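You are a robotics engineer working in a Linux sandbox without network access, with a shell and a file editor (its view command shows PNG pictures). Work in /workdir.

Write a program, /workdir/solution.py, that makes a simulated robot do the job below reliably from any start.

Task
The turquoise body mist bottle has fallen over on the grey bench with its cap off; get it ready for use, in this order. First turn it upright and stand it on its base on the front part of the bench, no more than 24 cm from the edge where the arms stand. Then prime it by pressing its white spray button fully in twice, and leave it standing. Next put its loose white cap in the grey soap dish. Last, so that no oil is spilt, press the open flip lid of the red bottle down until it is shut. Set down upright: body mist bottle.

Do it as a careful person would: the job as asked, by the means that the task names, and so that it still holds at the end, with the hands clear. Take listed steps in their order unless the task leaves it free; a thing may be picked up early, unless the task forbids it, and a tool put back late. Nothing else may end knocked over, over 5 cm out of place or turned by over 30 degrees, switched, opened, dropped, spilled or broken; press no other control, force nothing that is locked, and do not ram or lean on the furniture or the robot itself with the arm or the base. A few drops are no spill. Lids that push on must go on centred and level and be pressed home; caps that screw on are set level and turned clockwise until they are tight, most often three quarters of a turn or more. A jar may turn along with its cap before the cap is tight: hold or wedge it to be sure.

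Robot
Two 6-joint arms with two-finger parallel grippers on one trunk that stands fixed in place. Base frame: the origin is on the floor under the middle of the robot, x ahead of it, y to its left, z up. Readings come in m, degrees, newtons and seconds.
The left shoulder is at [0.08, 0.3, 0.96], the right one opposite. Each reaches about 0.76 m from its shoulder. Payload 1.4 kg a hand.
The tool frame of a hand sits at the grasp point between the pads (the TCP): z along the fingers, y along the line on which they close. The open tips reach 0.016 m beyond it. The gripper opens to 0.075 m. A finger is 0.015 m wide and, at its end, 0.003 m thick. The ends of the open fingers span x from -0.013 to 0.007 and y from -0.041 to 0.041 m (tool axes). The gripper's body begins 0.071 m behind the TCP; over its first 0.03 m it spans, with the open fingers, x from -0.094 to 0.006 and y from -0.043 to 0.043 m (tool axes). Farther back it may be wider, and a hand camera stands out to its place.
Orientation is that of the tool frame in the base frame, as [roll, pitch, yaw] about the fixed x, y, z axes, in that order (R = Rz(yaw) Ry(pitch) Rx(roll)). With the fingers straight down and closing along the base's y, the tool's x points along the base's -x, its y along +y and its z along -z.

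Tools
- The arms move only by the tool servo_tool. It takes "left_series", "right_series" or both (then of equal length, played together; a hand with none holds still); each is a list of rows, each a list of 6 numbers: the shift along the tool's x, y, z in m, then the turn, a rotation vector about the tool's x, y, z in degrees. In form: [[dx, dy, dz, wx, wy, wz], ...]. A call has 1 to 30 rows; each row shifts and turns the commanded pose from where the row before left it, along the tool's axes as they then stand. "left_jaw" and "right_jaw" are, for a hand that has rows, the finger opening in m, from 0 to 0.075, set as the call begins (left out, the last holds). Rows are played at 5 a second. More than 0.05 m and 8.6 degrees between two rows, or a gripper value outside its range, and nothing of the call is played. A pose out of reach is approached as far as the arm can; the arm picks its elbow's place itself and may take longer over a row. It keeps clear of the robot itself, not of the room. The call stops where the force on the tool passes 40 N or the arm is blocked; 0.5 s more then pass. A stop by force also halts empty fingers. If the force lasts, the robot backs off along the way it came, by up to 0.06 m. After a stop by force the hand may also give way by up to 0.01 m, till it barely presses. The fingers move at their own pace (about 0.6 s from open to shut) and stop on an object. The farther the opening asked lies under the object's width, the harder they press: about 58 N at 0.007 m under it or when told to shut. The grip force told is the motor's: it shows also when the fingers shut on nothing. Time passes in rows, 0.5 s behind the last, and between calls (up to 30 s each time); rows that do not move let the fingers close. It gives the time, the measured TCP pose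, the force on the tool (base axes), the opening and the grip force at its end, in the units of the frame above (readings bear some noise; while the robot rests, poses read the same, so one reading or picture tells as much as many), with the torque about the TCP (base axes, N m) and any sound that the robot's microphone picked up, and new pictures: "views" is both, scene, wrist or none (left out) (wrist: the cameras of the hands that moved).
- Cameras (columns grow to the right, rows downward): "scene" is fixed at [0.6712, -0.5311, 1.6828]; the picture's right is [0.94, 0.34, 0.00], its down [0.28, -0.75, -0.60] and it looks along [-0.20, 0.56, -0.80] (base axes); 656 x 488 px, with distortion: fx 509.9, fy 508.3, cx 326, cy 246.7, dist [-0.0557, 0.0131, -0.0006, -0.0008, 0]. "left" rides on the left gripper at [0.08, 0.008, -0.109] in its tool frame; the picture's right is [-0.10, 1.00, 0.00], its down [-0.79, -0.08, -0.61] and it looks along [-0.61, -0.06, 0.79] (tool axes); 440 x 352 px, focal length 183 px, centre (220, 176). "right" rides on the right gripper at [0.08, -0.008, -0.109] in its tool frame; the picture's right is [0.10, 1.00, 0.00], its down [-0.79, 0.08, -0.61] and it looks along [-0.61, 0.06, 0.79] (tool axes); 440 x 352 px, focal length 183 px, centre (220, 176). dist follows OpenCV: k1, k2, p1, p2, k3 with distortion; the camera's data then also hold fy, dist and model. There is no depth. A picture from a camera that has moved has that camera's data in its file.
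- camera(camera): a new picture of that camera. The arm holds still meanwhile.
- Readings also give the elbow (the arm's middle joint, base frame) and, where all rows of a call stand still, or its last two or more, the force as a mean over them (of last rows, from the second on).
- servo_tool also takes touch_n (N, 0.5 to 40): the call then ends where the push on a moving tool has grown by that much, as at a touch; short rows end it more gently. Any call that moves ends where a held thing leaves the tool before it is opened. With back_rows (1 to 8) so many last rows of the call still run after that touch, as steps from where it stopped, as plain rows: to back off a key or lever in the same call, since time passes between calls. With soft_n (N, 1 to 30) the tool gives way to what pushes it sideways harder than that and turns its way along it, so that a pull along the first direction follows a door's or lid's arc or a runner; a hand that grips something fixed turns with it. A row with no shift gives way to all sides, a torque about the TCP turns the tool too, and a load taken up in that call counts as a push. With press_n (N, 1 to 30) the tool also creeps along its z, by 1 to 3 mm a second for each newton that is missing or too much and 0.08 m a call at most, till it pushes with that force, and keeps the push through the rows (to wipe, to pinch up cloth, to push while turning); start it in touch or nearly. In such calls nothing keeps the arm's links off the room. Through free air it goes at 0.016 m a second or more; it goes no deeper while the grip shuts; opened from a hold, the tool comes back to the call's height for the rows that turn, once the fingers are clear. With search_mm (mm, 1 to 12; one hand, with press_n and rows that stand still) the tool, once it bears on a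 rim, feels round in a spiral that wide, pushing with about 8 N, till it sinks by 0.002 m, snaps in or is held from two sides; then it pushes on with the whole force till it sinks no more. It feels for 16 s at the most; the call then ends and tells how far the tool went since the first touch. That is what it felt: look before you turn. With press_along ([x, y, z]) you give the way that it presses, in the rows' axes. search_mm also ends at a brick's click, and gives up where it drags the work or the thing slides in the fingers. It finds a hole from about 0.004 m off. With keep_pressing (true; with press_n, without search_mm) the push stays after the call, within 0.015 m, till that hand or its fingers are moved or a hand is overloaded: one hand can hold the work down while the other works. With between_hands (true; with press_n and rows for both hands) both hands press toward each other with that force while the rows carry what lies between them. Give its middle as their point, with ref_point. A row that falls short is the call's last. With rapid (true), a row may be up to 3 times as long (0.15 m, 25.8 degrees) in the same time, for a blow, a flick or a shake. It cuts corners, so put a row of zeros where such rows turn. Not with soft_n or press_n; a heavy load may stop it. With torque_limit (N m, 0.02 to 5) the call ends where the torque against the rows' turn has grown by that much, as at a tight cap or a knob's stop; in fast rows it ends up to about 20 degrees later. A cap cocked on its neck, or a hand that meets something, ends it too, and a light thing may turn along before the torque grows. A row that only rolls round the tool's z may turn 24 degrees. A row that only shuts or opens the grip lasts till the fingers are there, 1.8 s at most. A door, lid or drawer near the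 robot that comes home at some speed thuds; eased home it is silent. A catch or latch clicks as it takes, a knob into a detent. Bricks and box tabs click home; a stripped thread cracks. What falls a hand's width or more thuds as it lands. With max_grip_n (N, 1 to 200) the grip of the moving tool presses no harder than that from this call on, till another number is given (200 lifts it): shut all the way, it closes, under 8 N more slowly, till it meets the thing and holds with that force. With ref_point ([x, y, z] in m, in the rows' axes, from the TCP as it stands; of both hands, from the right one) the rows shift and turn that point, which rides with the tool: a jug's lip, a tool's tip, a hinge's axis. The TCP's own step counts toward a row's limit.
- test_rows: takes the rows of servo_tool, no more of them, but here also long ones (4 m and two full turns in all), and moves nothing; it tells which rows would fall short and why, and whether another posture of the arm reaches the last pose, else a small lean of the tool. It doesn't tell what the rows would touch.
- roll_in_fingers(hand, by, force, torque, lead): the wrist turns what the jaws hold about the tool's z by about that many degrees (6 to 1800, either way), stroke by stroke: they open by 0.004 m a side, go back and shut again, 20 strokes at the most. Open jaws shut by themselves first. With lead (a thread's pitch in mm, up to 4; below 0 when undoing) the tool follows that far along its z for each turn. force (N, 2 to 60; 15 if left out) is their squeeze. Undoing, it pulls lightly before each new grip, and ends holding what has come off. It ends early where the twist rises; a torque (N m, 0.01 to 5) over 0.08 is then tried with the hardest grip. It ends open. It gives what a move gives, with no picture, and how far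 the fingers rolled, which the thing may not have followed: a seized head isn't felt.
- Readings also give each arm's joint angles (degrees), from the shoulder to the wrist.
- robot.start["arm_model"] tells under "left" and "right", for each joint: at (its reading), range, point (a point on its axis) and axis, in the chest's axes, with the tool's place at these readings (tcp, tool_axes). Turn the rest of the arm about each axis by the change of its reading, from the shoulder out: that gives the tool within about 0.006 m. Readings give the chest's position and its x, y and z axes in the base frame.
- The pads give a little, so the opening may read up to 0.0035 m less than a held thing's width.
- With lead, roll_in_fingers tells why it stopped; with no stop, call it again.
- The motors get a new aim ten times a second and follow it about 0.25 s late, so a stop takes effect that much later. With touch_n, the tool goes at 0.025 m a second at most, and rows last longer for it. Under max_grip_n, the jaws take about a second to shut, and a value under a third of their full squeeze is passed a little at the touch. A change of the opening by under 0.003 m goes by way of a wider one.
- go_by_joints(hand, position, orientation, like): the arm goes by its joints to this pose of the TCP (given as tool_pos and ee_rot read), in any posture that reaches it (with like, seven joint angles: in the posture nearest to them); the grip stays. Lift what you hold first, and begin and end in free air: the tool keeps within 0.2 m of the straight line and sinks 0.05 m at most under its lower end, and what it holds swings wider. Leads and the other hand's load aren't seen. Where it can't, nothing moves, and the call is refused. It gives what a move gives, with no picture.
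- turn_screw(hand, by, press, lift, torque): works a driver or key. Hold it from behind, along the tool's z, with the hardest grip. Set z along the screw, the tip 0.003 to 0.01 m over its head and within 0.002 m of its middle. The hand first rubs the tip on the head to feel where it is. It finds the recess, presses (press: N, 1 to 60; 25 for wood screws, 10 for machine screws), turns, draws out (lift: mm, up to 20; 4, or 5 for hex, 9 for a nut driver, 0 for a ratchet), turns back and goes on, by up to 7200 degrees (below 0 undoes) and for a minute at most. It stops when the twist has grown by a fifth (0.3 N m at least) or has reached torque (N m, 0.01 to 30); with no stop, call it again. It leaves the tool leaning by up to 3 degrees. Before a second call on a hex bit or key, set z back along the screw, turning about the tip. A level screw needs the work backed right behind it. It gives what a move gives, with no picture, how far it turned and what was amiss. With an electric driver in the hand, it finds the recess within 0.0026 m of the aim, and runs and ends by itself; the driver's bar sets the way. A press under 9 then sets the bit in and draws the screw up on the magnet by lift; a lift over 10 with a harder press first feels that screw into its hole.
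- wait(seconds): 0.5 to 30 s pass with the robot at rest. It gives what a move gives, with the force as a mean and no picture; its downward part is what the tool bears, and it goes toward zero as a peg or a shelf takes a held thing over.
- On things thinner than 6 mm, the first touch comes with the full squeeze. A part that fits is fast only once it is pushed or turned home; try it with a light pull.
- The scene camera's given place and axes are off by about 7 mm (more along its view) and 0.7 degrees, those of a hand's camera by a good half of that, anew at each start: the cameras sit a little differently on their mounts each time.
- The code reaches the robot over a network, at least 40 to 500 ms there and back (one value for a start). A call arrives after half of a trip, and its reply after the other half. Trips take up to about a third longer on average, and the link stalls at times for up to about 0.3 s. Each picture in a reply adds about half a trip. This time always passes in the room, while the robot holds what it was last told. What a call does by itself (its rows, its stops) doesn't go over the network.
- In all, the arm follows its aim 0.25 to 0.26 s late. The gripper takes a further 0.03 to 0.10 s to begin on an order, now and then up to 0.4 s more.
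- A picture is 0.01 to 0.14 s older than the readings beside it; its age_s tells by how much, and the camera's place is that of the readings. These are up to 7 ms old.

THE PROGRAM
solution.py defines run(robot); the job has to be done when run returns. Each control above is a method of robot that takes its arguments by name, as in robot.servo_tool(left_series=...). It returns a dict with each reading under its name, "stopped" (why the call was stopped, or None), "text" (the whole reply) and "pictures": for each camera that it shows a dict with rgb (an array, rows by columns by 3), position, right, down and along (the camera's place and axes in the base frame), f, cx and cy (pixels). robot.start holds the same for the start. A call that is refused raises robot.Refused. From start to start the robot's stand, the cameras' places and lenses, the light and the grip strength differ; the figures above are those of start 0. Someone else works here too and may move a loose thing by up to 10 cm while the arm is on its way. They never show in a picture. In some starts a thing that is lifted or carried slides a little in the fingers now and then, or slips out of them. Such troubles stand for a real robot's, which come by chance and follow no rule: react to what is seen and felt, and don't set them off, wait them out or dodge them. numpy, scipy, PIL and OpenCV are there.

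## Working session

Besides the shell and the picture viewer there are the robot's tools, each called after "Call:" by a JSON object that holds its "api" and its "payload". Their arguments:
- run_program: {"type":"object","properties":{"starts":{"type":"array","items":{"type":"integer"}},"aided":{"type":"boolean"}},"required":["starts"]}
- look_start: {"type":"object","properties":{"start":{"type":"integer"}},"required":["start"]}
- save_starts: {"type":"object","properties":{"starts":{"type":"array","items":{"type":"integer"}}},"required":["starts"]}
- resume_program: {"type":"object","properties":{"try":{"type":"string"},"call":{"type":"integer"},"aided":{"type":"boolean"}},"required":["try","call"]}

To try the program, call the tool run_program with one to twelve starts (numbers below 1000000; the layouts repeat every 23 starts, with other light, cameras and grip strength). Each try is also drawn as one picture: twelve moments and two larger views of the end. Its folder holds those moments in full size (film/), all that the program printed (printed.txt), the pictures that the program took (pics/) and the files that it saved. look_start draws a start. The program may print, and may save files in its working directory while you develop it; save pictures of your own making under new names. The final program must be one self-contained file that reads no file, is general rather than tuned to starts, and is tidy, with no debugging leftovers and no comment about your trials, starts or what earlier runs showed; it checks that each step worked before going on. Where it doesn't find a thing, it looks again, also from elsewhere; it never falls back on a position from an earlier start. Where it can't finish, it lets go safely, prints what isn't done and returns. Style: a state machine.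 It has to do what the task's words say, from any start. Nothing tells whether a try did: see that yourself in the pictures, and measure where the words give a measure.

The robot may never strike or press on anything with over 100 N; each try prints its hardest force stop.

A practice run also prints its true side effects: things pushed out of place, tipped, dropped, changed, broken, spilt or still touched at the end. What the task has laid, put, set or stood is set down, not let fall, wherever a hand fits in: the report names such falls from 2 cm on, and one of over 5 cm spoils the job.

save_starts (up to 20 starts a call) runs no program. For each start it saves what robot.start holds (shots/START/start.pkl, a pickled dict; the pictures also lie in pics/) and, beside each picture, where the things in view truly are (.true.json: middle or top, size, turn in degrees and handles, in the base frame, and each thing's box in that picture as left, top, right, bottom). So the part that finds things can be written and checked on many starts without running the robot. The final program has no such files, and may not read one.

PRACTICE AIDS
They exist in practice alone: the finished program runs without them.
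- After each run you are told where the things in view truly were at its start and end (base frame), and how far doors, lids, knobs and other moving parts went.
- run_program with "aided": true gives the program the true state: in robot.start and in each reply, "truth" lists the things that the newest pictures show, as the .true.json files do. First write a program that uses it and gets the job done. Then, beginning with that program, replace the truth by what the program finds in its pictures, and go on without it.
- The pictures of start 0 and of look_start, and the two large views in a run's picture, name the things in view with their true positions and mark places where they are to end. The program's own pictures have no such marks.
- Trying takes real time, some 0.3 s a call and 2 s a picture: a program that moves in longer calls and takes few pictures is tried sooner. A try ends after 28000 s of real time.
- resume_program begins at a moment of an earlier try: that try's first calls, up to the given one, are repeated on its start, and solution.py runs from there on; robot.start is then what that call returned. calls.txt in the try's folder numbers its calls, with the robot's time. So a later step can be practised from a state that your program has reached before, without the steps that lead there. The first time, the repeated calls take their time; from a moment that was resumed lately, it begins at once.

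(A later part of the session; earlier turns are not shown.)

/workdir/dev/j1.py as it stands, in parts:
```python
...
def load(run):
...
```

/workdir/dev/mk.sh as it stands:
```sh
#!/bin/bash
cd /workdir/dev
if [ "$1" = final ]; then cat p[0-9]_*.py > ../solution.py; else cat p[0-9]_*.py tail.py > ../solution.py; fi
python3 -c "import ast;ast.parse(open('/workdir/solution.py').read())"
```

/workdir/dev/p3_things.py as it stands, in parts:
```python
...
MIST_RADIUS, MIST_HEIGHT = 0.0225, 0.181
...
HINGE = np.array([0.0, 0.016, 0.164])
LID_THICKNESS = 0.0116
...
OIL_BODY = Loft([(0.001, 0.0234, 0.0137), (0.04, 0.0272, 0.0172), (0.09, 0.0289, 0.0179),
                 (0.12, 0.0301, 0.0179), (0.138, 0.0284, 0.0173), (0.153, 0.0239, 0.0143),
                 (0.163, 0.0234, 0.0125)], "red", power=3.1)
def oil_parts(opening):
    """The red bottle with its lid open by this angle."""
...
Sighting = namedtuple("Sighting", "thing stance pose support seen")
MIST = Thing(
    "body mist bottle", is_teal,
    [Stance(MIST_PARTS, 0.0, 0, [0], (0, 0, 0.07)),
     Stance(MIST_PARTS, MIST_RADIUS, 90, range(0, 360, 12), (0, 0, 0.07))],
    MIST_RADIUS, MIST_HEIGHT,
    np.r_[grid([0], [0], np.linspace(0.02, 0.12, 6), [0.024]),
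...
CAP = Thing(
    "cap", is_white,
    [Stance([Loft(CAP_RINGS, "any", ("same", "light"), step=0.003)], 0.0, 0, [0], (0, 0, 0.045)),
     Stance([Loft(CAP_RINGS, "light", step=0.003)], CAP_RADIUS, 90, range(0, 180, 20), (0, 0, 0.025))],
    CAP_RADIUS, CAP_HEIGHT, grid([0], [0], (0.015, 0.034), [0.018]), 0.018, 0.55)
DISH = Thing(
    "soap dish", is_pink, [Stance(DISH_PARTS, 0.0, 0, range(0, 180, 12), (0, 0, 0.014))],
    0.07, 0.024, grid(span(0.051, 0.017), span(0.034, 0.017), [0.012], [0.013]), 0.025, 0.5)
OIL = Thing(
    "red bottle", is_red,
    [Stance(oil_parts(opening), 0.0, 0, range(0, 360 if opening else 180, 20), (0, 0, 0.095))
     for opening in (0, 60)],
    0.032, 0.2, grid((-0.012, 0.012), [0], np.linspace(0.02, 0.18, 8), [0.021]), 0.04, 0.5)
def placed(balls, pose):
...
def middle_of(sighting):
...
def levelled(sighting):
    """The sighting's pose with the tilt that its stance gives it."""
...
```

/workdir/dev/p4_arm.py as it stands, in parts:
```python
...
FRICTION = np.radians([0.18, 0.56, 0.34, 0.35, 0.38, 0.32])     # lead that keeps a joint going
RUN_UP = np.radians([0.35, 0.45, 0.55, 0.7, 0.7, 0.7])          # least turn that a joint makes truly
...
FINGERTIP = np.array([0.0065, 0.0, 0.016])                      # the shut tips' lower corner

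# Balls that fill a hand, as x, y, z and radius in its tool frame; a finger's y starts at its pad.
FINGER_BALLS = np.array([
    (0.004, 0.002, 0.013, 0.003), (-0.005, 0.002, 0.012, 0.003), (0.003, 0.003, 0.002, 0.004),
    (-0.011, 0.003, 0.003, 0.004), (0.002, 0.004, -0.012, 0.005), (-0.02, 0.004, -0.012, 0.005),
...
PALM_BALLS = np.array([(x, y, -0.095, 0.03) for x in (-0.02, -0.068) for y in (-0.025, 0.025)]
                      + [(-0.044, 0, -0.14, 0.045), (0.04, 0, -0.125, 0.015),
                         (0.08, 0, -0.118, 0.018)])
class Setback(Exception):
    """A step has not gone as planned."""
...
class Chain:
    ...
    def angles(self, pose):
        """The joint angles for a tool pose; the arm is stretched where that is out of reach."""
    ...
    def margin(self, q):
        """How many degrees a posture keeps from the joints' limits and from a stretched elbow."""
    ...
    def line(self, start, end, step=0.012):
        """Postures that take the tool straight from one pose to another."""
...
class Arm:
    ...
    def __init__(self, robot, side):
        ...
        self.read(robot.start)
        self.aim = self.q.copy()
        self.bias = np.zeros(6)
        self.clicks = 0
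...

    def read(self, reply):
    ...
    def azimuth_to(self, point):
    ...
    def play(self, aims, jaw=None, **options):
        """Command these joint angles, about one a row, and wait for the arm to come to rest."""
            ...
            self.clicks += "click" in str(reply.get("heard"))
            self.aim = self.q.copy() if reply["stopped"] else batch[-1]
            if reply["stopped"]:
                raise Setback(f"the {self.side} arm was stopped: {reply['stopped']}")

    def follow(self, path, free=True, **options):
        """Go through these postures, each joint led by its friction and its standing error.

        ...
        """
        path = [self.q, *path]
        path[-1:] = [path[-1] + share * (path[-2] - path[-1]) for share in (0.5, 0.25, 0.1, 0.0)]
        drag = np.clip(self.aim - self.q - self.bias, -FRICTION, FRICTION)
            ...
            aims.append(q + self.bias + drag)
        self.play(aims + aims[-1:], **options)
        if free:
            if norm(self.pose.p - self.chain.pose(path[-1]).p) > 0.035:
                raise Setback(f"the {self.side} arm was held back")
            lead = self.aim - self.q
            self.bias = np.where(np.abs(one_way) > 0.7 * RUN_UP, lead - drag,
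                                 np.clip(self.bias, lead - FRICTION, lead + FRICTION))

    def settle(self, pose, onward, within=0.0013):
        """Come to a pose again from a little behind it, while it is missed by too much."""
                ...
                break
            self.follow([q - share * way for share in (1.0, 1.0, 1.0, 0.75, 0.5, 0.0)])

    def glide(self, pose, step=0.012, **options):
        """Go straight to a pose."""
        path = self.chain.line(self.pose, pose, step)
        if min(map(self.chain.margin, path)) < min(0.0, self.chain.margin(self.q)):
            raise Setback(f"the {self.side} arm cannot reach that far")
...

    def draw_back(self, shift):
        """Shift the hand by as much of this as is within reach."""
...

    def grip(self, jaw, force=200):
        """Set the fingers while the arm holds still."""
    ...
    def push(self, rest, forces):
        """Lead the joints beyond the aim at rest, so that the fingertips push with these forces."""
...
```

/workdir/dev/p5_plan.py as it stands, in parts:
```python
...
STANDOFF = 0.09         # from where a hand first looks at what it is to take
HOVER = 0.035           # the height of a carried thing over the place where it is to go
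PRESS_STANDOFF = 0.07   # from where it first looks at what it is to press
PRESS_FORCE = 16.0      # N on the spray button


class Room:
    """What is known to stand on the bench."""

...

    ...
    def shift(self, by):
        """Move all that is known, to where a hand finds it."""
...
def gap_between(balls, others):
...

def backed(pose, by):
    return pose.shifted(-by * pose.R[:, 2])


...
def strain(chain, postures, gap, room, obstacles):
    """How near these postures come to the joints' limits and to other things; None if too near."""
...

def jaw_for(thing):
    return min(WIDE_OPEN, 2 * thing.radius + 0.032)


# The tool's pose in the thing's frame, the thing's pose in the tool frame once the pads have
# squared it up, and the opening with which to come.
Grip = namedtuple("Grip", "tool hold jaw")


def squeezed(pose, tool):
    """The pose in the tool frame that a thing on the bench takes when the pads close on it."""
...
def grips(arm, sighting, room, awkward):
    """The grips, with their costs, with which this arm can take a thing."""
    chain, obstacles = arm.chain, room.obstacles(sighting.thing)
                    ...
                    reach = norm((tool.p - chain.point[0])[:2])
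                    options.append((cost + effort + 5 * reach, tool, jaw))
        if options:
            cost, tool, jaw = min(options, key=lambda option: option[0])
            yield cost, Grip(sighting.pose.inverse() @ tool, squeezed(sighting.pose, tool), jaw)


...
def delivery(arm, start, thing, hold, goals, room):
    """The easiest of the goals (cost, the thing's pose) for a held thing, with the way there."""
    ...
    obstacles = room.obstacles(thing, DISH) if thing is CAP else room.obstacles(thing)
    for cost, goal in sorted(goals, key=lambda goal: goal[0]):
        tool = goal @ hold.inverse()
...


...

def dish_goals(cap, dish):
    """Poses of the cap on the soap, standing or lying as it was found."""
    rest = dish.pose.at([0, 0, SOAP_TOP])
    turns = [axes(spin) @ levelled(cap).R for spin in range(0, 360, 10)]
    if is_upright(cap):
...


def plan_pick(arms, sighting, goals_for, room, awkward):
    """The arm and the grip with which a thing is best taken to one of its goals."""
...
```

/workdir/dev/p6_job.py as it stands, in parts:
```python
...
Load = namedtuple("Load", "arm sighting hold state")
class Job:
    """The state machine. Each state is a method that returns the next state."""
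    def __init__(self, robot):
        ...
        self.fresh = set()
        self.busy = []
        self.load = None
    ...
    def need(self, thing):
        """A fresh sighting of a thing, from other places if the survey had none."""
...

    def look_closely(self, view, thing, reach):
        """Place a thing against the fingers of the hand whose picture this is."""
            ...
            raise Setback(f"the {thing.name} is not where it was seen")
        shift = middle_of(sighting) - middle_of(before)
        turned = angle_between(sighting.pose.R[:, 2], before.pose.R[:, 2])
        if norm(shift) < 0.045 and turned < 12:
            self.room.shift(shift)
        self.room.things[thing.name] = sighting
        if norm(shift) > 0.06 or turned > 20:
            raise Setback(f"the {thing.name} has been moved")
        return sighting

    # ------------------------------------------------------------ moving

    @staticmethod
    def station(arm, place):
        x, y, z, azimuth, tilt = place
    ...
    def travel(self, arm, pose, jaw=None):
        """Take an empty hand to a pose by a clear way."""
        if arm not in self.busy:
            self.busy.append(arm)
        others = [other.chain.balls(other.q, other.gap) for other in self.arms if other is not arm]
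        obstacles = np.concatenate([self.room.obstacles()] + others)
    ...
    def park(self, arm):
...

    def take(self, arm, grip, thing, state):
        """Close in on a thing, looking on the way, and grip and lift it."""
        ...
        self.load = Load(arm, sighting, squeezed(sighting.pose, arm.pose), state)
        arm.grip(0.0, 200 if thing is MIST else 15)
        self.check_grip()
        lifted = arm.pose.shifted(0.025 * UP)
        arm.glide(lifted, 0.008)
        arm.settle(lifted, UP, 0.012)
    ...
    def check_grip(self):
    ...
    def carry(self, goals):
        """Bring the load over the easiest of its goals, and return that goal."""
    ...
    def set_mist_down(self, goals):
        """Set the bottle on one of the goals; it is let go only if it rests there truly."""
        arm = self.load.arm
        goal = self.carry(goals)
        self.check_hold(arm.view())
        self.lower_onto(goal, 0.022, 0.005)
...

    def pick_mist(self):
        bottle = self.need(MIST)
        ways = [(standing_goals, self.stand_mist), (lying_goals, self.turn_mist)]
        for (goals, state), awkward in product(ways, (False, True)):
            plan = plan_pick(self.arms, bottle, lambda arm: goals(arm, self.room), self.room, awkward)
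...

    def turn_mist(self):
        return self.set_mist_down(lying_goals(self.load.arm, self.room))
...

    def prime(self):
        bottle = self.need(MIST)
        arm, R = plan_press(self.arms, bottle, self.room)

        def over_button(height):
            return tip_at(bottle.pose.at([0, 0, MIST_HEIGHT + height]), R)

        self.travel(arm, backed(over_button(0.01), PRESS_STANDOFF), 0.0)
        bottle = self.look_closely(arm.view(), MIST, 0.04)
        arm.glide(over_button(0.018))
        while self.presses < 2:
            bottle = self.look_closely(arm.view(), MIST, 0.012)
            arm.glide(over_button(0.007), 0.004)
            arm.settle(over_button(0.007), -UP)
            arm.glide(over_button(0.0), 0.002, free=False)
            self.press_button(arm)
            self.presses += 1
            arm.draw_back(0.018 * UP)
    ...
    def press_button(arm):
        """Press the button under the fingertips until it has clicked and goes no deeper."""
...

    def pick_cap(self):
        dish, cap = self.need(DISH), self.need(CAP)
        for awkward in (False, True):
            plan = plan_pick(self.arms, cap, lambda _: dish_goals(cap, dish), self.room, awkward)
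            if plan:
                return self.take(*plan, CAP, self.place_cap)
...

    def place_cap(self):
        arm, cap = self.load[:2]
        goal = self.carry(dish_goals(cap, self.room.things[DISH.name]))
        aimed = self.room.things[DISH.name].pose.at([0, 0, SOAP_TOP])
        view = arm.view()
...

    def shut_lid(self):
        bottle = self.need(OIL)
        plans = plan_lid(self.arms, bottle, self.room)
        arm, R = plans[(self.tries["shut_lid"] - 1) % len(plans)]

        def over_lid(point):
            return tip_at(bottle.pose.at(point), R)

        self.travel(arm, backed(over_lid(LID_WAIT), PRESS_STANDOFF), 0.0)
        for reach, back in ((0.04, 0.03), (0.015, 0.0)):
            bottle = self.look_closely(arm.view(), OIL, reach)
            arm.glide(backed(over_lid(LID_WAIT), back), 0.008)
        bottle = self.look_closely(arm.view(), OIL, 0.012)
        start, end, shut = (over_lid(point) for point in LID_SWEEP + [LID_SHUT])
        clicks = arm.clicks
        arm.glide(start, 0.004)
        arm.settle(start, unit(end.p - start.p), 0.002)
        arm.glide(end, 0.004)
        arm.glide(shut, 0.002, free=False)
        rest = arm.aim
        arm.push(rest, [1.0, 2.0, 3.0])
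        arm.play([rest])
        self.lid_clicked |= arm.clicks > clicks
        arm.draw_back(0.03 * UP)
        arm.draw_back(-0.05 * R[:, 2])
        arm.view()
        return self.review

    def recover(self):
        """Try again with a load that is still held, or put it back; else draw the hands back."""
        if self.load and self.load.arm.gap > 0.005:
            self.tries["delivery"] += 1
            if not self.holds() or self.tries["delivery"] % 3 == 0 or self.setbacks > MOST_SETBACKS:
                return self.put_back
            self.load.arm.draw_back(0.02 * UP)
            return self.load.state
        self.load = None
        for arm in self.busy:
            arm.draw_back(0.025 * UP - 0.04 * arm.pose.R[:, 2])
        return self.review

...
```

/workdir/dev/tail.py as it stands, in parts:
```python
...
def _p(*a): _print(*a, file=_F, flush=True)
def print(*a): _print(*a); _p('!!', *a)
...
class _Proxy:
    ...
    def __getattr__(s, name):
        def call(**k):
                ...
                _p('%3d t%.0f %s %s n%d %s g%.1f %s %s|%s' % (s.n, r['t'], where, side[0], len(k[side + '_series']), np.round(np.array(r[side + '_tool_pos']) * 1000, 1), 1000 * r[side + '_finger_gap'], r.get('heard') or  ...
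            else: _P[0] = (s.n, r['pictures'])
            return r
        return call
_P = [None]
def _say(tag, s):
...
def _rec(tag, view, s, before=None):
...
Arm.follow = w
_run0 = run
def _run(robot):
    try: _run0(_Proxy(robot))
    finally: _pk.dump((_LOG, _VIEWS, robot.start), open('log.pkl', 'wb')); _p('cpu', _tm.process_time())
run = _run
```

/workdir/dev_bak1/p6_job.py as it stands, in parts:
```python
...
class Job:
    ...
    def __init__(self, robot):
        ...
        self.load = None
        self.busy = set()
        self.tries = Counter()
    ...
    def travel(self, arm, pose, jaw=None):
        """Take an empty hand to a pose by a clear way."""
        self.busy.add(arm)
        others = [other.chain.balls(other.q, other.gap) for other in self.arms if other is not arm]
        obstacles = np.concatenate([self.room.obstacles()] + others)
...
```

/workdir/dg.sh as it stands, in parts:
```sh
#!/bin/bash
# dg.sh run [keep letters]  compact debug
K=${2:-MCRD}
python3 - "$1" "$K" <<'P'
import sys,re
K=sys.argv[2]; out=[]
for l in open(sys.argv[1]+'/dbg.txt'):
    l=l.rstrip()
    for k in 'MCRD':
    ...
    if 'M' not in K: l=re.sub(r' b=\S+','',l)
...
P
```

View /workdir/tmp/a.png

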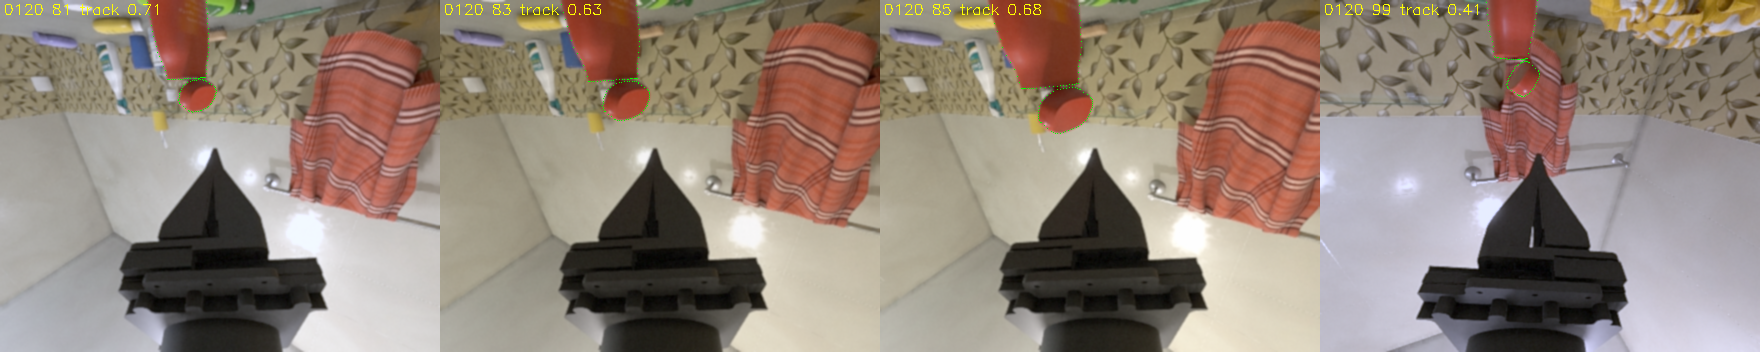

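```bash
cd /workdir/dev && python3 - <<'E'
import json
print([t for t in json.load(open('/workdir/shots/0/pics/000_scene.true.json'))['things'] if 'oil' in t['name']])
def sub(s,a,b,n=1):
    assert a in s,a
    return s.replace(a,b)
s=open('p4_arm.py').read()
s=sub(s,'''        self.aim = self.q.copy()
        self.bias''','''        self.goal = self.aim = self.q
        self.bias''')
s=sub(s,'''            self.aim = self.q.copy() if reply["stopped"] else batch[-1]
            if reply["stopped"]:
''','''            self.aim = batch[-1]
            if reply["stopped"]:
                self.goal = self.aim = self.q
''')
s=sub(s,'''        path = [self.q, *path]
''','''        path = [self.goal, *path]
''')
s=sub(s,'''        self.play(aims + aims[-1:], **options)
        if free:
            if norm(self.pose.p - self.chain.pose(path[-1]).p) > 0.035:
                raise Setback(f"the {self.side} arm was held back")
            lead = self.aim - self.q
            self.bias = np.where(np.abs(one_way) > 0.7 * RUN_UP, lead - drag,
                                 np.clip(self.bias, lead - FRICTION, lead + FRICTION))
''','''        self.goal = path[-1]
        self.play(aims + aims[-1:], **options)
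        if free:
            miss, lead = norm(self.pose.p - self.chain.pose(self.goal).p), self.aim - self.q
            if miss > 0.035:
                self.follow([self.q], free=False)
                raise Setback(f"the {self.side} arm was held back")
            learnt = np.where(np.abs(one_way) > 0.7 * RUN_UP, lead - drag,
                              np.clip(self.bias, lead - FRICTION, lead + FRICTION))
            self.bias = self.bias + (learnt - self.bias) * (0.55 if miss < 0.006 else 0.9)
''')
s=sub(s,"within=0.0013","within=0.0015")
s=sub(s,"(1.0, 1.0, 1.0, 0.75, 0.5, 0.0)","(1.0, 1.0, 1.0, 0.85, 0.7, 0.55, 0.4, 0.0)")
s=sub(s,'''        path = self.chain.line(self.pose, pose, step)
        if min(map(self.chain.margin, path)) < min(0.0, self.chain.margin(self.q)):''','''        path = self.chain.line(self.chain.pose(self.goal), pose, step)
        if min(map(self.chain.margin, path)) < min(-3.0, self.chain.margin(self.q)):''')
open('p4_arm.py','w').write(s)

s=open('p3_things.py').read()
s=sub(s,"     for opening in (0, 60)],","     for opening in (0, 30, 60)],")
s+='''

def lid_opening(view, bottle):
    """By how many degrees the red bottle's lid is open, and the bottle's pose that goes with it."""
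    fits = {opening: fit(view, oil_parts(opening), bottle.pose, (0.004,) * 3 + (1.5, 1.5, 4.0), HINGE)
            for opening in range(0, 91, 10)}
    opening = max(fits, key=lambda opening: fits[opening].support)
    return opening, fits[opening].pose


def hinge_seen(view, pose):
    """Where the red bottle's hinge is, should the bottle have leant over from this pose."""
    leans = [pose @ Pose(np.zeros(3), rot([lean, 0, 0])) for lean in np.radians(span(6, 1.5))]
    fits = [fit(view, [OIL_BODY], lean, (0.001,) * 3 + (1.0, 0.5, 1.0), frame=pose.R, reaches=(4, 3, 2.5))
            for lean in leans]
    return max(fits, key=lambda found: found.support).pose.at(HINGE)
'''
open('p3_things.py','w').write(s)

s=open('p5_plan.py').read()
s=sub(s,'''# The tool's pose in the thing's frame, the thing's pose in the tool frame once the pads have
# squared it up, and the opening with which to come.
Grip = namedtuple("Grip", "tool hold jaw")


''','')
s=sub(s,'''class Room:''','''# How a hand is to meet a thing: its tool's pose in the thing's frame, its opening, how far back
# it first looks, and for a thing that it takes, the state that brings that thing to its place.
Plan = namedtuple("Plan", "arm tool jaw standoff state")


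class Room:''')
s=sub(s,'''def jaw_for(thing):''','''def unrest(arm, q):
    """The cost of changing the arm's posture for this one."""
    return 0.5 * norm(q - arm.q)


def jaw_for(thing):''')
s=sub(s,'"""The grips, with their costs, with which this arm can take a thing."""','"""The ways in which this arm can take a thing: their costs, tool poses and openings."""')
s=sub(s,"options.append((cost + effort + 5 * reach, tool, jaw))","options.append((cost + effort + 5 * reach + unrest(arm, postures[2]), tool, jaw))")
s=sub(s,'''            cost, tool, jaw = min(options, key=lambda option: option[0])
            yield cost, Grip(sighting.pose.inverse() @ tool, squeezed(sighting.pose, tool), jaw)
''','''            yield min(options, key=cost_of)
''')
s=sub(s,'''def backed(pose, by):''','''def cost_of(option):
    return option[0]


def backed(pose, by):''')
s=s.replace("key=lambda option: option[0]","key=cost_of").replace("key=lambda goal: goal[0]","key=cost_of")
s=sub(s,"    turns = [axes(spin) @ levelled(cap).R for spin in range(0, 360, 10)]","    turns = [axes(spin) @ cap.pose.R for spin in range(0, 360, 10)]")
a=s.index('def plan_pick')
s=s[:a]+'''def plan_pick(arms, sighting, deliveries, room):
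    """The best way to take a thing for the first of the deliveries (goals, state) that can be made."""
    thing, pose = sighting.thing, sighting.pose
    for (goals_for, state), awkward in product(deliveries, (False, True)):
        options = [(*grip, arm) for arm in arms for grip in grips(arm, sighting, room, awkward)]
        goals = {arm: goals_for(arm, room) for arm in arms}
        for _, tool, jaw, arm in sorted(options, key=cost_of)[:30]:
            lifted = arm.chain.angles(tool.shifted(HOVER * UP))
            if delivery(arm, lifted, thing, squeezed(pose, tool), goals[arm], room):
                return Plan(arm, pose.inverse() @ tool, jaw, STANDOFF, state)
    raise Setback(f"no hand can take the {thing.name} to its place")


def plan_press(arms, bottle, room):
    """The way to have the fingertips just over the spray button that presses most stiffly."""
    button, obstacles, options = bottle.pose.at([0, 0, MIST_HEIGHT]), room.obstacles(MIST), []
    for arm, tilt in product(arms, range(35, 71, 3)):
        chain, R = arm.chain, tool_axes(arm.azimuth_to(button), tilt)
        tool = Pose(button - R @ FINGERTIP, R)
        q, over = chain.angles(tool), tool.shifted(PRESS_WAIT * UP)
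        led = q + chain.lead(q, PRESS_FORCE)
        postures = [q, chain.angles(over), chain.angles(backed(over, PRESS_STANDOFF))]
        effort = strain(chain, postures, 0.0, room, obstacles)
        if effort is not None and chain.margin(led) > 2:
            options.append((norm(chain.pose(led).p - tool.p) / 0.01 + 0.3 * effort, arm, over))
    if not options:
        raise Setback("no hand can reach the spray button")
    _, arm, over = min(options, key=cost_of)
    return Plan(arm, bottle.pose.inverse() @ over, 0.0, PRESS_STANDOFF, None)


def lid_corner(opening):
    """The lid's outer front corner, in the red bottle's frame."""
    return HINGE + rot([-np.radians(opening), 0, 0]) @ [0.0, -0.029, LID_THICKNESS]


def plan_lid(arms, bottle, room):
    """The best way to hold nearly level fingers over the lid, if it can be from its hinge's side."""
    pose, options = bottle.pose, []
    obstacles, own = room.obstacles(OIL), placed(OIL.balls, pose)
    for arm, tilt, swing in product(arms, range(60, 87, 5), span(30, 10)):
        R = tool_axes(arm.azimuth_to(pose.p) + swing, tilt)
        over, shut = (Pose(pose.at(point) - R @ UNDERSIDE, R)
                      for point in (lid_corner(60) + PRESS_WAIT * UP, lid_corner(0)))
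        postures = [arm.chain.angles(tool) for tool in (over, shut, backed(over, PRESS_STANDOFF))]
        effort = strain(arm.chain, postures, LID_JAW, room, obstacles)
        if effort is not None and gap_between(placed(PALM_BALLS, shut), own) > 0.01:
            crossing = R[:, 2] @ pose.R[:, 1]
            cost = abs(tilt - 80) / 8 + abs(swing) / 30 + 3 * min(abs(crossing + 0.7), 1.0)
            options.append((cost + effort, arm, over))
    if not options:
        raise Setback("no hand can reach the lid")
    _, arm, over = min(options, key=cost_of)
    return Plan(arm, pose.inverse() @ over, LID_JAW, PRESS_STANDOFF, None)
'''
s=sub(s,"PRESS_STANDOFF = 0.07 ","PRESS_STANDOFF = 0.06 ")
s=sub(s,"PRESS_FORCE = 16.0 ","PRESS_WAIT = 0.016      # how high the fingers wait over it\nLID_JAW = 0.005         # an opening that makes the fingers' underside wider\nPRESS_FORCE = 16.0 ")
open('p5_plan.py','w').write(s)

s=open('p4_arm.py').read()
s=sub(s,"\n\n# Balls that fill a hand","\nUNDERSIDE = np.array([0.0065, 0.0, 0.001])                      # where they are laid on a lid\n\n# Balls that fill a hand")
open('p4_arm.py','w').write(s)

s=open('p6_job.py').read()
a=s.index('        shift = middle_of(sighting) - middle_of(before)'); b=s.index('    # ------------------------------------------------------------ moving')
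s=s[:a]+'''        shift = middle_of(sighting) - middle_of(before)
        turned = angle_between(sighting.pose.R[:, 2], before.pose.R[:, 2])
        moved = norm(shift) > reach + 0.01 or turned > 12
        self.room.shift(shift * [0, 0, sighting.stance.tilt == before.stance.tilt] if moved else shift)
        self.room.things[thing.name] = sighting
        if moved and not anywhere:
            raise Setback(f"the {thing.name} has been moved")
        return sighting

'''+s[b:]
s=sub(s,"def look_closely(self, view, thing, reach):","def look_closely(self, view, thing, reach, anywhere=False):")
s=sub(s,'''        if arm not in self.busy:
            self.busy.append(arm)
''','''        self.busy.add(arm)
''')
s=sub(s,"self.busy = []","self.busy = set()")
a=s.index('    def take(self'); b=s.index('        arm.grip(0.0, 200 if')
s=s[:a]+'''    def approach(self, thing, planner):
        """Bring a hand before a thing, planning anew from what that hand sees; return the plan."""
        sighting, looker = self.need(thing), None
        for _ in range(4):
            pose = levelled(sighting)
            plan = planner(sighting._replace(pose=pose))
            arm, standoff = plan.arm, backed(pose @ plan.tool, plan.standoff)
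            miss = arm.pose.inverse() @ standoff
            if arm is looker and norm(miss.p) < 0.05 and np.degrees(norm(rotvec(miss.R))) < 16:
                return plan
            for other in self.busy - {arm}:
                self.park(other)
            self.travel(arm, standoff, plan.jaw)
            sighting, looker = self.look_closely(arm.view(), thing, 0.04, anywhere=True), arm
        raise Setback(f"no hand comes to rest before the {thing.name}")

    def close_in(self, plan, thing):
        """Go along the fingers to the planned pose, with a look on the way; return the sighting."""
        arm, sighting = plan.arm, self.room.things[thing.name]
        for back in (0.45 * plan.standoff, 0.0):
            if not back:
                sighting = self.look_closely(arm.view(), thing, 0.015)
            tool = backed(sighting.pose @ plan.tool, back)
            way_in = backed(tool, max(0.0, (tool.p - arm.pose.p) @ tool.R[:, 2]))
            if norm(way_in.p - arm.pose.p) > 0.005:
                arm.glide(way_in, jaw=plan.jaw)
            arm.glide(tool, 0.008, jaw=plan.jaw)
        return sighting

    def take(self, thing, deliveries):
        """Grip and lift a thing, and return the state that brings it to its place."""
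        plan = self.approach(thing, lambda seen: plan_pick(self.arms, seen, deliveries, self.room))
        arm, sighting = plan.arm, self.close_in(plan, thing)
        arm.settle(sighting.pose @ plan.tool, arm.pose.R[:, 2], 0.003)
        self.load = Load(arm, sighting, squeezed(sighting.pose, arm.pose), plan.state)
'''+s[b:]
s=sub(s,'''        self.check_grip()
        return state
''','''        self.check_grip()
        return plan.state
''')
a=s.index('    def pick_mist'); b=s.index('    def turn_mist')
s=s[:a]+'''    def pick_mist(self):
        return self.take(MIST, [(standing_goals, self.stand_mist), (lying_goals, self.turn_mist)])

'''+s[b:]
a=s.index('    def prime(self'); b=s.index('    @staticmethod\n    def press_button')
s=s[:a]+'''    def prime(self):
        plan = self.approach(MIST, lambda bottle: plan_press(self.arms, bottle, self.room))
        self.close_in(plan, MIST)
        arm = plan.arm
        while self.presses < 2:
            bottle = self.look_closely(arm.view(), MIST, 0.012)
            R = arm.chain.pose(arm.goal).R
            touch = Pose(bottle.pose.at([0, 0, MIST_HEIGHT]) - R @ FINGERTIP, R)
            arm.glide(touch.shifted(0.007 * UP), 0.003)
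            arm.settle(touch.shifted(0.007 * UP), -UP)
            arm.glide(touch, 0.002, free=False)
            self.press_button(arm)
            self.presses += 1
            arm.draw_back(PRESS_WAIT * UP)
        return self.review

'''+s[b:]
a=s.index('    def pick_cap'); b=s.index('    def place_cap')
s=s[:a]+'''    def pick_cap(self):
        self.need(DISH)
        return self.take(CAP, [(dish_goals, self.place_cap)])

'''+s[b:]
s=sub(s,'''        arm, cap = self.load[:2]
        goal = self.carry(dish_goals(cap, self.room.things[DISH.name]))
''','''        arm = self.load.arm
        goal = self.carry(dish_goals(arm, self.room))
''')
a=s.index('    def shut_lid'); b=s.index('    def recover')
s=s[:a]+'''    def shut_lid(self):
        """Lay the fingers on the lid's top corner and follow its arc.

        A push from the side would tip the light bottle sooner than it folds the lid.
        """
        plan = self.approach(OIL, lambda bottle: plan_lid(self.arms, bottle, self.room))
        self.close_in(plan, OIL)
        arm, view = plan.arm, plan.arm.view()
        opening, bottle = lid_opening(view, self.look_closely(view, OIL, 0.012))
        if opening > 70:
            raise Setback("the lid is open too far to be pressed down")
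        hinge, R, clicks = hinge_seen(view, bottle), arm.chain.pose(arm.goal).R, arm.clicks
        arc = [Pose(bottle.at(lid_corner(angle)) - R @ UNDERSIDE - 0.002 * UP, R)
               for angle in np.linspace(opening, 0, 13)]
        arm.glide(arc[0].shifted(0.009 * UP), 0.003)
        arm.settle(arc[0].shifted(0.009 * UP), -UP)
        arm.glide(arc[0], 0.002, free=False)
        arm.trace(arc[1:6])
        if norm(hinge_seen(arm.view(), bottle) - hinge) > 0.008:
            arm.trace(arc[4::-1] + [arc[0].shifted(PRESS_WAIT * UP)])
            raise Setback("the red bottle leans instead of its lid")
        arm.trace(arc[6:])
        self.press_lid(arm, clicks, arc[-1].p[2])
        arm.draw_back(0.03 * UP)
        arm.draw_back(-0.04 * R[:, 2])
        self.lid_clicked |= arm.clicks > clicks
        arm.view()
        return self.review

    @staticmethod
    def press_lid(arm, clicks, height):
        """Press harder on the lid until it has clicked, unless the fingers slip off it."""
        rest, force = arm.aim, 0.0
        while force < 6.0 and arm.pose.p[2] > height - 0.008:
            arm.push(rest, force + np.array([0.25, 0.5, 0.75]))
            force += 0.75
            if arm.clicks > clicks:
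                break
        arm.push(rest, np.linspace(force, 0.0, 5)[1:])

'''+s[b:]
open('p6_job.py','w').write(s)

s=open('p5_plan.py').read()
s=sub(s,'''def dish_goals(cap, dish):
    """Poses of the cap on the soap, standing or lying as it was found."""
''','''def dish_goals(_arm, room):
    """Poses of the cap on the soap, standing or lying as it was found."""
    cap, dish = room.things[CAP.name], room.things[DISH.name]
''')
open('p5_plan.py','w').write(s)
s=open('p4_arm.py').read()
s=sub(s,'''    def draw_back(self''','''    def trace(self, poses):
        """Go through these poses, in touch with something."""
        self.follow([self.chain.angles(pose) for pose in poses], free=False)

    def draw_back(self''')
open('p4_arm.py','w').write(s)

s=open('tail.py').read()
s=s.replace("_run0 = run\n",'''_lo, _hs = lid_opening, hinge_seen
def lid_opening(view, b):
    o = _lo(view, b); _p('    opening', o[0], 'corner', np.round(o[1].at(lid_corner(o[0])) * 1000, 1)); return o
def hinge_seen(view, p):
    o = _hs(view, p); _p('    hinge', np.round(o * 1000, 1)); _rec('hinge', view, Sighting(OIL, OIL.stances[0], p.shifted(o - p.at(HINGE)), 0, 0)); return o
_ONLY = ONLY_STEPS
if _ONLY:
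    _steps = Job.steps
    Job.steps = lambda s: [x for i, x in enumerate(_steps(s)) if i in _ONLY]
_run0 = run
''')
s=s.replace("else: _P[0] = (s.n, r['pictures'])","else: _P[0] = (s.n, r['pictures']); _PICS[s.n] = r['pictures']").replace("_P = [None]","_P = [None]; _PICS = {}").replace("(_LOG, _VIEWS, robot.start)","(_LOG, _VIEWS, robot.start, _PICS)")
open('tail.py','w').write(s)
open('mk.sh','w').write('''#!/bin/bash
cd /workdir/dev
if [ "$1" = final ]; then cat p[0-9]_*.py > ../solution.py; else (cat p[0-9]_*.py; sed "s/ONLY_STEPS/[$1]/" tail.py) > ../solution.py; fi
python3 -c "import ast;ast.parse(open('/workdir/solution.py').read())"
''')
E
./mk.sh 3
```

```text
[{'name': 'hair oil flip lid', 'centre': [0.67, -0.047, 1.031], 'handles': [[0.67, -0.057, 1.045]], 'moves': 'turns', 'axis': [-1.0, 0.0, 0.0], 'pivot': [0.67, -0.044, 1.014], 'now': 60.0, 'shut_open': [0.0, 150.0], 'box': [416, 256, 447, 272]}, {'name': 'hair oil bottle', 'centre': [0.67, -0.06, 0.932], 'size': [0.062, 0.034, 0.163], 'yaw': 0.0, 'tilt': 0, 'foot_top_z': [0.85, 1.013], 'box': [401, 267, 444, 334]}]
```

Call:
{"api": "run_program", "payload": {"starts": [0,1], "aided": true}}

```text
start 0: the program ran to its end; ended at 154 s after 61 calls; force stops 0; side effects: none; picture: runs/013_start0/film.png
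truly, at the start (base frame, m): body mist bottle middle [0.549, 0.18, 0.872], turned -90.0 degrees; bench front top [0.598, -0.05, 0.85], turned -180.0 degrees; body mist spray button middle [0.456, 0.18, 0.872], slid to -0.0 (shut 0.0, open 0.005); spray cap middle [0.57, -0.16, 0.874], turned -180.0 degrees; soap dish middle [0.67, -0.25, 0.862], turned -180.0 degrees; hair oil flip lid middle [0.67, -0.047, 1.031], turned to 60.0 degrees (shut 0.0, open 150.0); soap sliver middle [0.67, -0.25, 0.863], turned -174.0 degrees; hair oil bottle middle [0.67, -0.06, 0.932], turned 0.0 degrees; top bench drawer middle [0.727, 0.452, 0.729], slid to -0.0 (shut 0.0, open 0.475); rolled towel middle [0.619, -0.385, 0.513], turned -87.0 degrees
truly, at the end (base frame, m): body mist bottle middle [0.549, 0.18, 0.872], turned -90.0 degrees; bench front top [0.598, -0.05, 0.85], turned -180.0 degrees; body mist spray button middle [0.456, 0.18, 0.872], slid to -0.0 (shut 0.0, open 0.005); spray cap middle [0.57, -0.16, 0.874], turned -180.0 degrees; soap dish middle [0.67, -0.25, 0.862], turned -180.0 degrees; hair oil flip lid middle [0.67, -0.06, 1.02], turned to -0.0 degrees (shut 0.0, open 150.0); soap sliver middle [0.67, -0.25, 0.863], turned -174.0 degrees; hair oil bottle middle [0.67, -0.06, 0.932], turned 0.0 degrees
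truly, parts that move: body mist spray button slides from 0 (shut) to 5 (open) mm: -0 at the start, -0 to -0 on the way, -0 at the end; hair oil flip lid turns from 0 (shut) to 150 (open) degrees: 60 at the start, -0 to 60 on the way, -0 at the end; top bench drawer slides from 0 (shut) to 475 (open) mm: -0 at the start, -0 to -0 on the way, -0 at the end; conditioner pump slides from 0 (shut) to 14 (open) mm: -0 at the start, -0 to -0 on the way, -0 at the end
shut_lid: the red bottle is not where it was seen
shut_lid: the red bottle is not where it was seen
shut_lid: the red bottle is not where it was seen
The job is done.

start 1: the program ran to its end; ended at 60 s after 25 calls; force stops 0; side effects: none; picture: runs/013_start1/film.png
truly, at the start (base frame, m): body mist bottle middle [0.599, 0.23, 0.872], turned -90.0 degrees; bench front top [0.648, 0.0, 0.85], turned -180.0 degrees; body mist spray button middle [0.506, 0.23, 0.872], slid to -0.0 (shut 0.0, open 0.005); spray cap middle [0.62, -0.11, 0.874], turned -180.0 degrees; soap dish middle [0.72, -0.2, 0.862], turned -180.0 degrees; hair oil flip lid middle [0.72, 0.003, 1.031], turned to 60.0 degrees (shut 0.0, open 150.0); soap sliver middle [0.72, -0.2, 0.863], turned -174.0 degrees; hair oil bottle middle [0.72, -0.01, 0.932], turned 0.0 degrees
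truly, at the end (base frame, m): body mist bottle middle [0.599, 0.23, 0.872], turned -90.0 degrees; bench front top [0.648, 0.0, 0.85], turned -180.0 degrees; body mist spray button middle [0.506, 0.23, 0.872], slid to -0.0 (shut 0.0, open 0.005); spray cap middle [0.62, -0.11, 0.874], turned -180.0 degrees; soap dish middle [0.72, -0.2, 0.862], turned -180.0 degrees; hair oil flip lid middle [0.72, -0.01, 1.02], turned to -0.0 degrees (shut 0.0, open 150.0); soap sliver middle [0.72, -0.2, 0.863], turned -174.0 degrees
truly, parts that move: body mist spray button slides from 0 (shut) to 5 (open) mm: -0 at the start, -0 to -0 on the way, -0 at the end; hair oil flip lid turns from 0 (shut) to 150 (open) degrees: 60 at the start, -0 to 60 on the way, -0 at the end; conditioner pump slides from 0 (shut) to 14 (open) mm: -0 at the start, -0 to -0 on the way, -0 at the end
The job is done.
```

```bash
cd /workdir; for r in 013_start0 013_start1; do ./dg.sh runs/$r R | grep -v -e 'search body' -e 'search soap' -e 'search cap' | cut -c1-170; done
```

```text
 1 t3 begin/glide l n11 [339.8 329.6 929.7] g74.9 | R[670,-60,932] t0 l=60.0 miss [-0.2 -0.4 -0.3]
 2 t6 begin/glide r n11 [338.5 -329.3 929.5] g74.9 | R[670,-60,932] t0 l=60.0 miss [-1.5 0.7 -0.5]
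 search red bottle st2 sup0.79 seen1.00 p[673. -65. 851.] tilt0.3 az-1 err[2.6 -5. 0.4]
 4 t14 shut_lid/approach/travel l n30 [605.3 89.4 1054.1] g5.1 | R[670,-60,932] t0 l=60.0
 5 t18 shut_lid/approach/travel l n18 [620.3 -24.1 1082.6] g5.1 | R[670,-60,932] t0 l=60.0 miss [-1.9 -0.9 3.8]
 track red bottle st2 sup0.60 seen0.56 p[679. -60. 854.] tilt1.5 az5 err[8.2 -2. 3.9]
 search red bottle st2 sup0.14 seen0.76 p[911. -187. 858.] tilt1.8 az4 err[241.3 -124.3 7.9]
 7 t22 shut_lid/close_in/glide l n9 [653. -39.8 1077.6] g5.1 | R[670,-60,932] t0 l=60.0 miss [-0.4 0.8 0.6]
 track red bottle st2 sup0.53 seen0.55 p[676. -60. 854.] tilt1.6 az6 err[6.2 -1.8 3.6]
 9 t24 shut_lid/close_in/glide l n8 [675.7 -54.2 1073.4] g5.1 | R[670,-60,932] t0 l=60.0 miss [0.5 0. 1.6]
 track red bottle st2 sup0.46 seen0.54 p[674. -58. 854.] tilt1.8 az5 err[4.4 -1. 3.6]
 search red bottle st2 sup0.76 seen1.00 p[676. -63. 851.] tilt0.1 az-1 err[6.1 -2.4 0. ]
!! shut_lid: the red bottle is not where it was seen
 12 t28 recover/draw_back l n11 [642.7 -35.7 1099.5] g5.1 | R[670,-60,932] t0 l=60.0 miss [1.3 -0.8 -6.3]
 13 t35 review/park/travel l n30 [475.8 268.2 952.5] g5.1 | R[670,-60,932] t0 l=60.0
 14 t38 review/park/travel l n14 [340.1 329.9 930.5] g5.1 | R[670,-60,932] t0 l=60.0 miss [0.1 -0.1 0.5]
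 search red bottle st2 sup0.78 seen1.00 p[673. -65. 851.] tilt0.3 az-1 err[2.6 -5.1 0.3]
 16 t46 shut_lid/approach/travel l n30 [612.2 55.9 1037.4] g5.1 | R[670,-60,932] t0 l=60.0
 17 t49 shut_lid/approach/travel l n10 [620.2 -24.5 1082.1] g5.1 | R[670,-60,932] t0 l=60.0 miss [-2. -1.2 3.4]
 track red bottle st2 sup0.57 seen0.56 p[677. -59. 854.] tilt1.8 az5 err[7.1 -1.3 3.5]
 search red bottle st2 sup0.14 seen0.76 p[909. -186. 859.] tilt1.9 az4 err[239.2 -122.8 8.2]
 19 t53 shut_lid/close_in/glide l n9 [652.1 -39.3 1077.8] g5.1 | R[670,-60,932] t0 l=60.0 miss [-0.5 1.4 1.1]
 track red bottle st2 sup0.55 seen0.55 p[675. -58. 854.] tilt2.0 az5 err[5.1 -0.4 3.4]
 search red bottle st0 sup0.13 seen0.73 p[854. -252. 841.] tilt2.3 az119 err[185.7 -195.2 -9.7]
 21 t55 shut_lid/close_in/glide l n8 [674.2 -53. 1073.6] g5.1 | R[670,-60,932] t0 l=60.0 miss [-0.5 0.7 1.9]
 track red bottle st2 sup0.44 seen0.54 p[674. -59. 854.] tilt1.9 az6 err[4.6 -1.7 3.7]
 search red bottle st2 sup0.76 seen1.00 p[675. -61. 851.] tilt0.1 az-1 err[5.2 -1.2 0.1]
!! shut_lid: the red bottle is not where it was seen
 24 t59 recover/draw_back l n11 [642.1 -34.5 1098.7] g5.1 | R[670,-60,932] t0 l=60.0 miss [2. -1. -7.5]
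 25 t66 review/park/travel l n30 [475.9 267.6 954.7] g5.1 | R[670,-60,932] t0 l=60.0
 26 t69 review/park/travel l n13 [339.8 329.6 932.8] g5.1 | R[670,-60,932] t0 l=60.0 miss [-0.2 -0.4 2.8]
 search red bottle st2 sup0.79 seen1.00 p[673. -66. 851.] tilt0.3 az-1 err[2.6 -5.1 0.3]
 28 t77 shut_lid/approach/travel l n30 [608.3 72.7 1027.8] g5.1 | R[670,-60,932] t0 l=60.0
 29 t80 shut_lid/approach/travel l n11 [620.6 -24.4 1080.3] g5.1 | R[670,-60,932] t0 l=60.0 miss [-1.5 -1.1 1.6]
 track red bottle st2 sup0.58 seen0.56 p[678. -60. 854.] tilt1.6 az5 err[7.6 -2. 3.6]
 31 t83 shut_lid/close_in/glide l n9 [652.5 -40.1 1078.8] g5.1 | R[670,-60,932] t0 l=60.0 miss [-0. 0.7 2.1]
 track red bottle st2 sup0.52 seen0.54 p[675. -58. 854.] tilt2.1 az5 err[5.5 -1.3 3.4]
 search red bottle st2 sup0.14 seen0.72 p[862. -264. 840.] tilt2.9 az122 err[192.9 -208. -10.5]
 33 t86 shut_lid/close_in/glide l n10 [675.2 -54.2 1073.2] g5.1 | R[670,-60,932] t0 l=60.0 miss [-0.6 0.4 1.5]
 track red bottle st2 sup0.48 seen0.53 p[673. -58. 854.] tilt2.2 az5 err[4.1 -0.6 3.6]
 search red bottle st2 sup0.76 seen1.00 p[676. -62. 850.] tilt0.2 az-1 err[5.8 -1.9 -0. ]
!! shut_lid: the red bottle is not where it was seen
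 36 t90 recover/draw_back l n12 [643. -36.8 1098.7] g5.1 | R[670,-60,932] t0 l=60.0 miss [2. -1.9 -7. ]
 37 t97 review/park/travel l n30 [464.8 276.2 950.4] g5.1 | R[670,-60,932] t0 l=60.0
 38 t100 review/park/travel l n13 [341.3 330.4 932.9] g5.1 | R[670,-60,932] t0 l=60.0 miss [1.3 0.4 2.9]
 search red bottle st2 sup0.79 seen1.00 p[673. -65. 851.] tilt0.3 az-1 err[2.6 -5. 0.2]
 40 t108 shut_lid/approach/travel l n30 [608.4 72.5 1027.7] g5.1 | R[670,-60,932] t0 l=60.0
 41 t111 shut_lid/approach/travel l n11 [620.2 -24.7 1081.3] g5.1 | R[670,-60,932] t0 l=60.0 miss [-1.9 -1.5 2.7]
 track red bottle st2 sup0.58 seen0.56 p[678. -60. 854.] tilt1.6 az5 err[7.5 -2.1 3.5]
 43 t115 shut_lid/close_in/glide l n9 [652.6 -40.4 1077.8] g5.1 | R[670,-60,932] t0 l=60.0 miss [0. 0.6 1.2]
 track red bottle st2 sup0.54 seen0.54 p[676. -59. 854.] tilt1.9 az6 err[6.2 -1.5 3.6]
 45 t118 shut_lid/close_in/glide l n9 [675.5 -54.8 1073.5] g5.1 | R[670,-60,932] t0 l=60.0 miss [-0.3 -0.3 1.6]
 track red bottle st2 sup0.52 seen0.53 p[673. -57. 854.] tilt2.4 az5 err[3.7 0.1 3.8]
 opening 60 corner [673.9 -53. 1049.6]
 hinge [673.1 -47.2 1019. ]
 47 t120 shut_lid/glide l n7 [675.5 -52.6 1059.7] g5.1 | R[670,-59,932] t0 l=57.8 miss [1.4 0.6 -3.5]
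 48 t123 shut_lid/settle l n12 [674.3 -53.4 1060.2] g5.1 | R[670,-60,932] t0 l=57.6 miss [0.2 -0.2 -3. ]
 49 t126 shut_lid/settle l n12 [673.9 -53.4 1063.1] g5.1 | R[670,-60,932] t0 l=57.5 miss [-0.2 -0.2 -0.1]
 50 t129 shut_lid/glide l n9 [674.2 -54.2 1057.7] g5.1 | R[670,-59,932] t1 l=50.1 miss [0.1 -1. 3.5]
 51 t131 shut_lid/trace l n9 [674.8 -64. 1054.1] g5.1 | R[670,-60,932] t0 l=41.6 miss [-0.3 1.6 5.3]
 hinge [672.5 -48.6 1018.9]
 53 t134 shut_lid/trace l n11 [676.3 -76.2 1040.2] g5.1 click | R[670,-60,932] t0 l=-0.0 miss [0.4 0.6 6.4]
 54 t136 shut_lid/press_lid/push l n4 [676.7 -77. 1038.2] g5.1 | R[670,-60,932] t0 l=-0.0
 55 t137 shut_lid/press_lid/push l n5 [676.6 -77.3 1038.6] g5.1 | R[670,-60,932] t0 l=-0.0
 56 t139 shut_lid/draw_back l n8 [676.1 -76.3 1072.4] g5.1 | R[670,-60,932] t0 l=-0.0 miss [-0.5 1. 3.8]
 57 t143 shut_lid/draw_back l n13 [643.2 -57. 1074.9] g5.1 | R[670,-60,932] t0 l=-0.0 miss [1.5 0.3 -5.2]
 59 t149 review/park/travel l n30 [467.7 273.6 982. ] g5.1 | R[670,-60,932] t0 l=-0.0
 60 t153 review/park/travel l n17 [341.7 330.5 932.5] g5.1 | R[670,-60,932] t0 l=-0.0 miss [1.7 0.5 2.5]
 search red bottle st2 sup0.85 seen1.00 p[673. -66. 852.] tilt1.0 az-180 err[2.6 -4.3 1.1]
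!! The job is done.
cpu 14.780068747
 1 t3 begin/glide l n11 [339.8 329.8 929.1] g75.0 | R[720,-10,932] t0 l=60.0 miss [-0.2 -0.2 -0.9]
 2 t6 begin/glide r n11 [339.5 -329.2 930.3] g75.0 | R[720,-10,932] t0 l=60.0 miss [-0.5 0.8 0.3]
 search red bottle st2 sup0.74 seen1.00 p[704. -3. 849.] tilt0.8 az2 err[-14.6 7. -1.5]
 4 t14 shut_lid/approach/travel l n30 [627.2 116. 1063.6] g4.2 | R[720,-10,932] t0 l=60.0
 5 t18 shut_lid/approach/travel l n16 [651.6 32.9 1078.4] g4.2 | R[720,-10,932] t0 l=60.0 miss [-0.3 -0.6 1.5]
 track red bottle st2 sup0.67 seen0.58 p[718. -18. 857.] tilt1.9 az4 err[0.4 -6.1 6.5]
 7 t22 shut_lid/close_in/glide l n11 [697.9 12. 1079.3] g4.2 | R[720,-10,932] t0 l=60.0 miss [-0.3 1.7 2.4]
 track red bottle st2 sup0.62 seen0.52 p[715. -12. 855.] tilt1.0 az2 err[-3.8 -1. 4.9]
 9 t24 shut_lid/close_in/glide l n7 [717.7 2.2 1074.3] g4.2 | R[720,-10,932] t0 l=60.0 miss [0.4 0.2 1.5]
 track red bottle st2 sup0.60 seen0.53 p[718. -12. 856.] tilt0.9 az3 err[-1.5 -1. 5.1]
 opening 60 corner [718.5 2.2 1050.3]
 hinge [718.1 6.2 1019.3]
 11 t27 shut_lid/glide l n7 [718.3 2.9 1065.5] g4.2 | R[720,-10,932] t0 l=60.0 miss [0.1 0.4 1.6]
 12 t30 shut_lid/settle l n12 [719.7 3.4 1058.8] g4.2 | R[720,-10,932] t0 l=59.3 miss [1.5 0.9 -5.1]
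 13 t33 shut_lid/settle l n12 [718.7 2.7 1061.7] g4.2 | R[720,-10,932] t0 l=59.2 miss [0.5 0.2 -2.2]
 14 t35 shut_lid/glide l n9 [719.1 2. 1059.2] g4.2 | R[720,-10,932] t0 l=58.0 miss [0.9 -0.5 4.3]
 15 t38 shut_lid/trace l n9 [718. -9.2 1057.3] g4.2 | R[720,-10,932] t0 l=50.6 miss [-0.7 1. 7. ]
 hinge [717.6 1.1 1019.9]
 17 t41 shut_lid/trace l n11 [718.9 -22.2 1046.3] g4.2 | R[720,-9,932] t1 l=16.0 miss [-0.3 0.1 10.4]
 18 t42 shut_lid/press_lid/push l n4 [719.2 -22.3 1039.3] g4.2 click | R[720,-10,932] t0 l=-0.0
 19 t44 shut_lid/press_lid/push l n5 [719.2 -22.7 1039.8] g4.2 | R[720,-10,932] t0 l=-0.0
 20 t46 shut_lid/draw_back l n8 [718.9 -22.6 1073.2] g4.2 | R[720,-10,932] t0 l=-0.0 miss [-0.3 0.1 3.4]
 21 t49 shut_lid/draw_back l n13 [684.9 -3.9 1070.5] g4.2 | R[720,-10,932] t0 l=-0.0 miss [1.3 0.3 -6.5]
 23 t56 review/park/travel l n30 [462.8 289.4 936.9] g4.2 | R[720,-10,932] t0 l=-0.0
 24 t60 review/park/travel l n13 [339.8 331. 930.6] g4.2 | R[720,-10,932] t0 l=-0.0 miss [-0.2 1. 0.6]
 search red bottle st0 sup0.76 seen1.00 p[704. -3. 849.] tilt0.7 az5 err[-14.6 7.2 -1.5]
!! The job is done.
cpu 4.440810869
```

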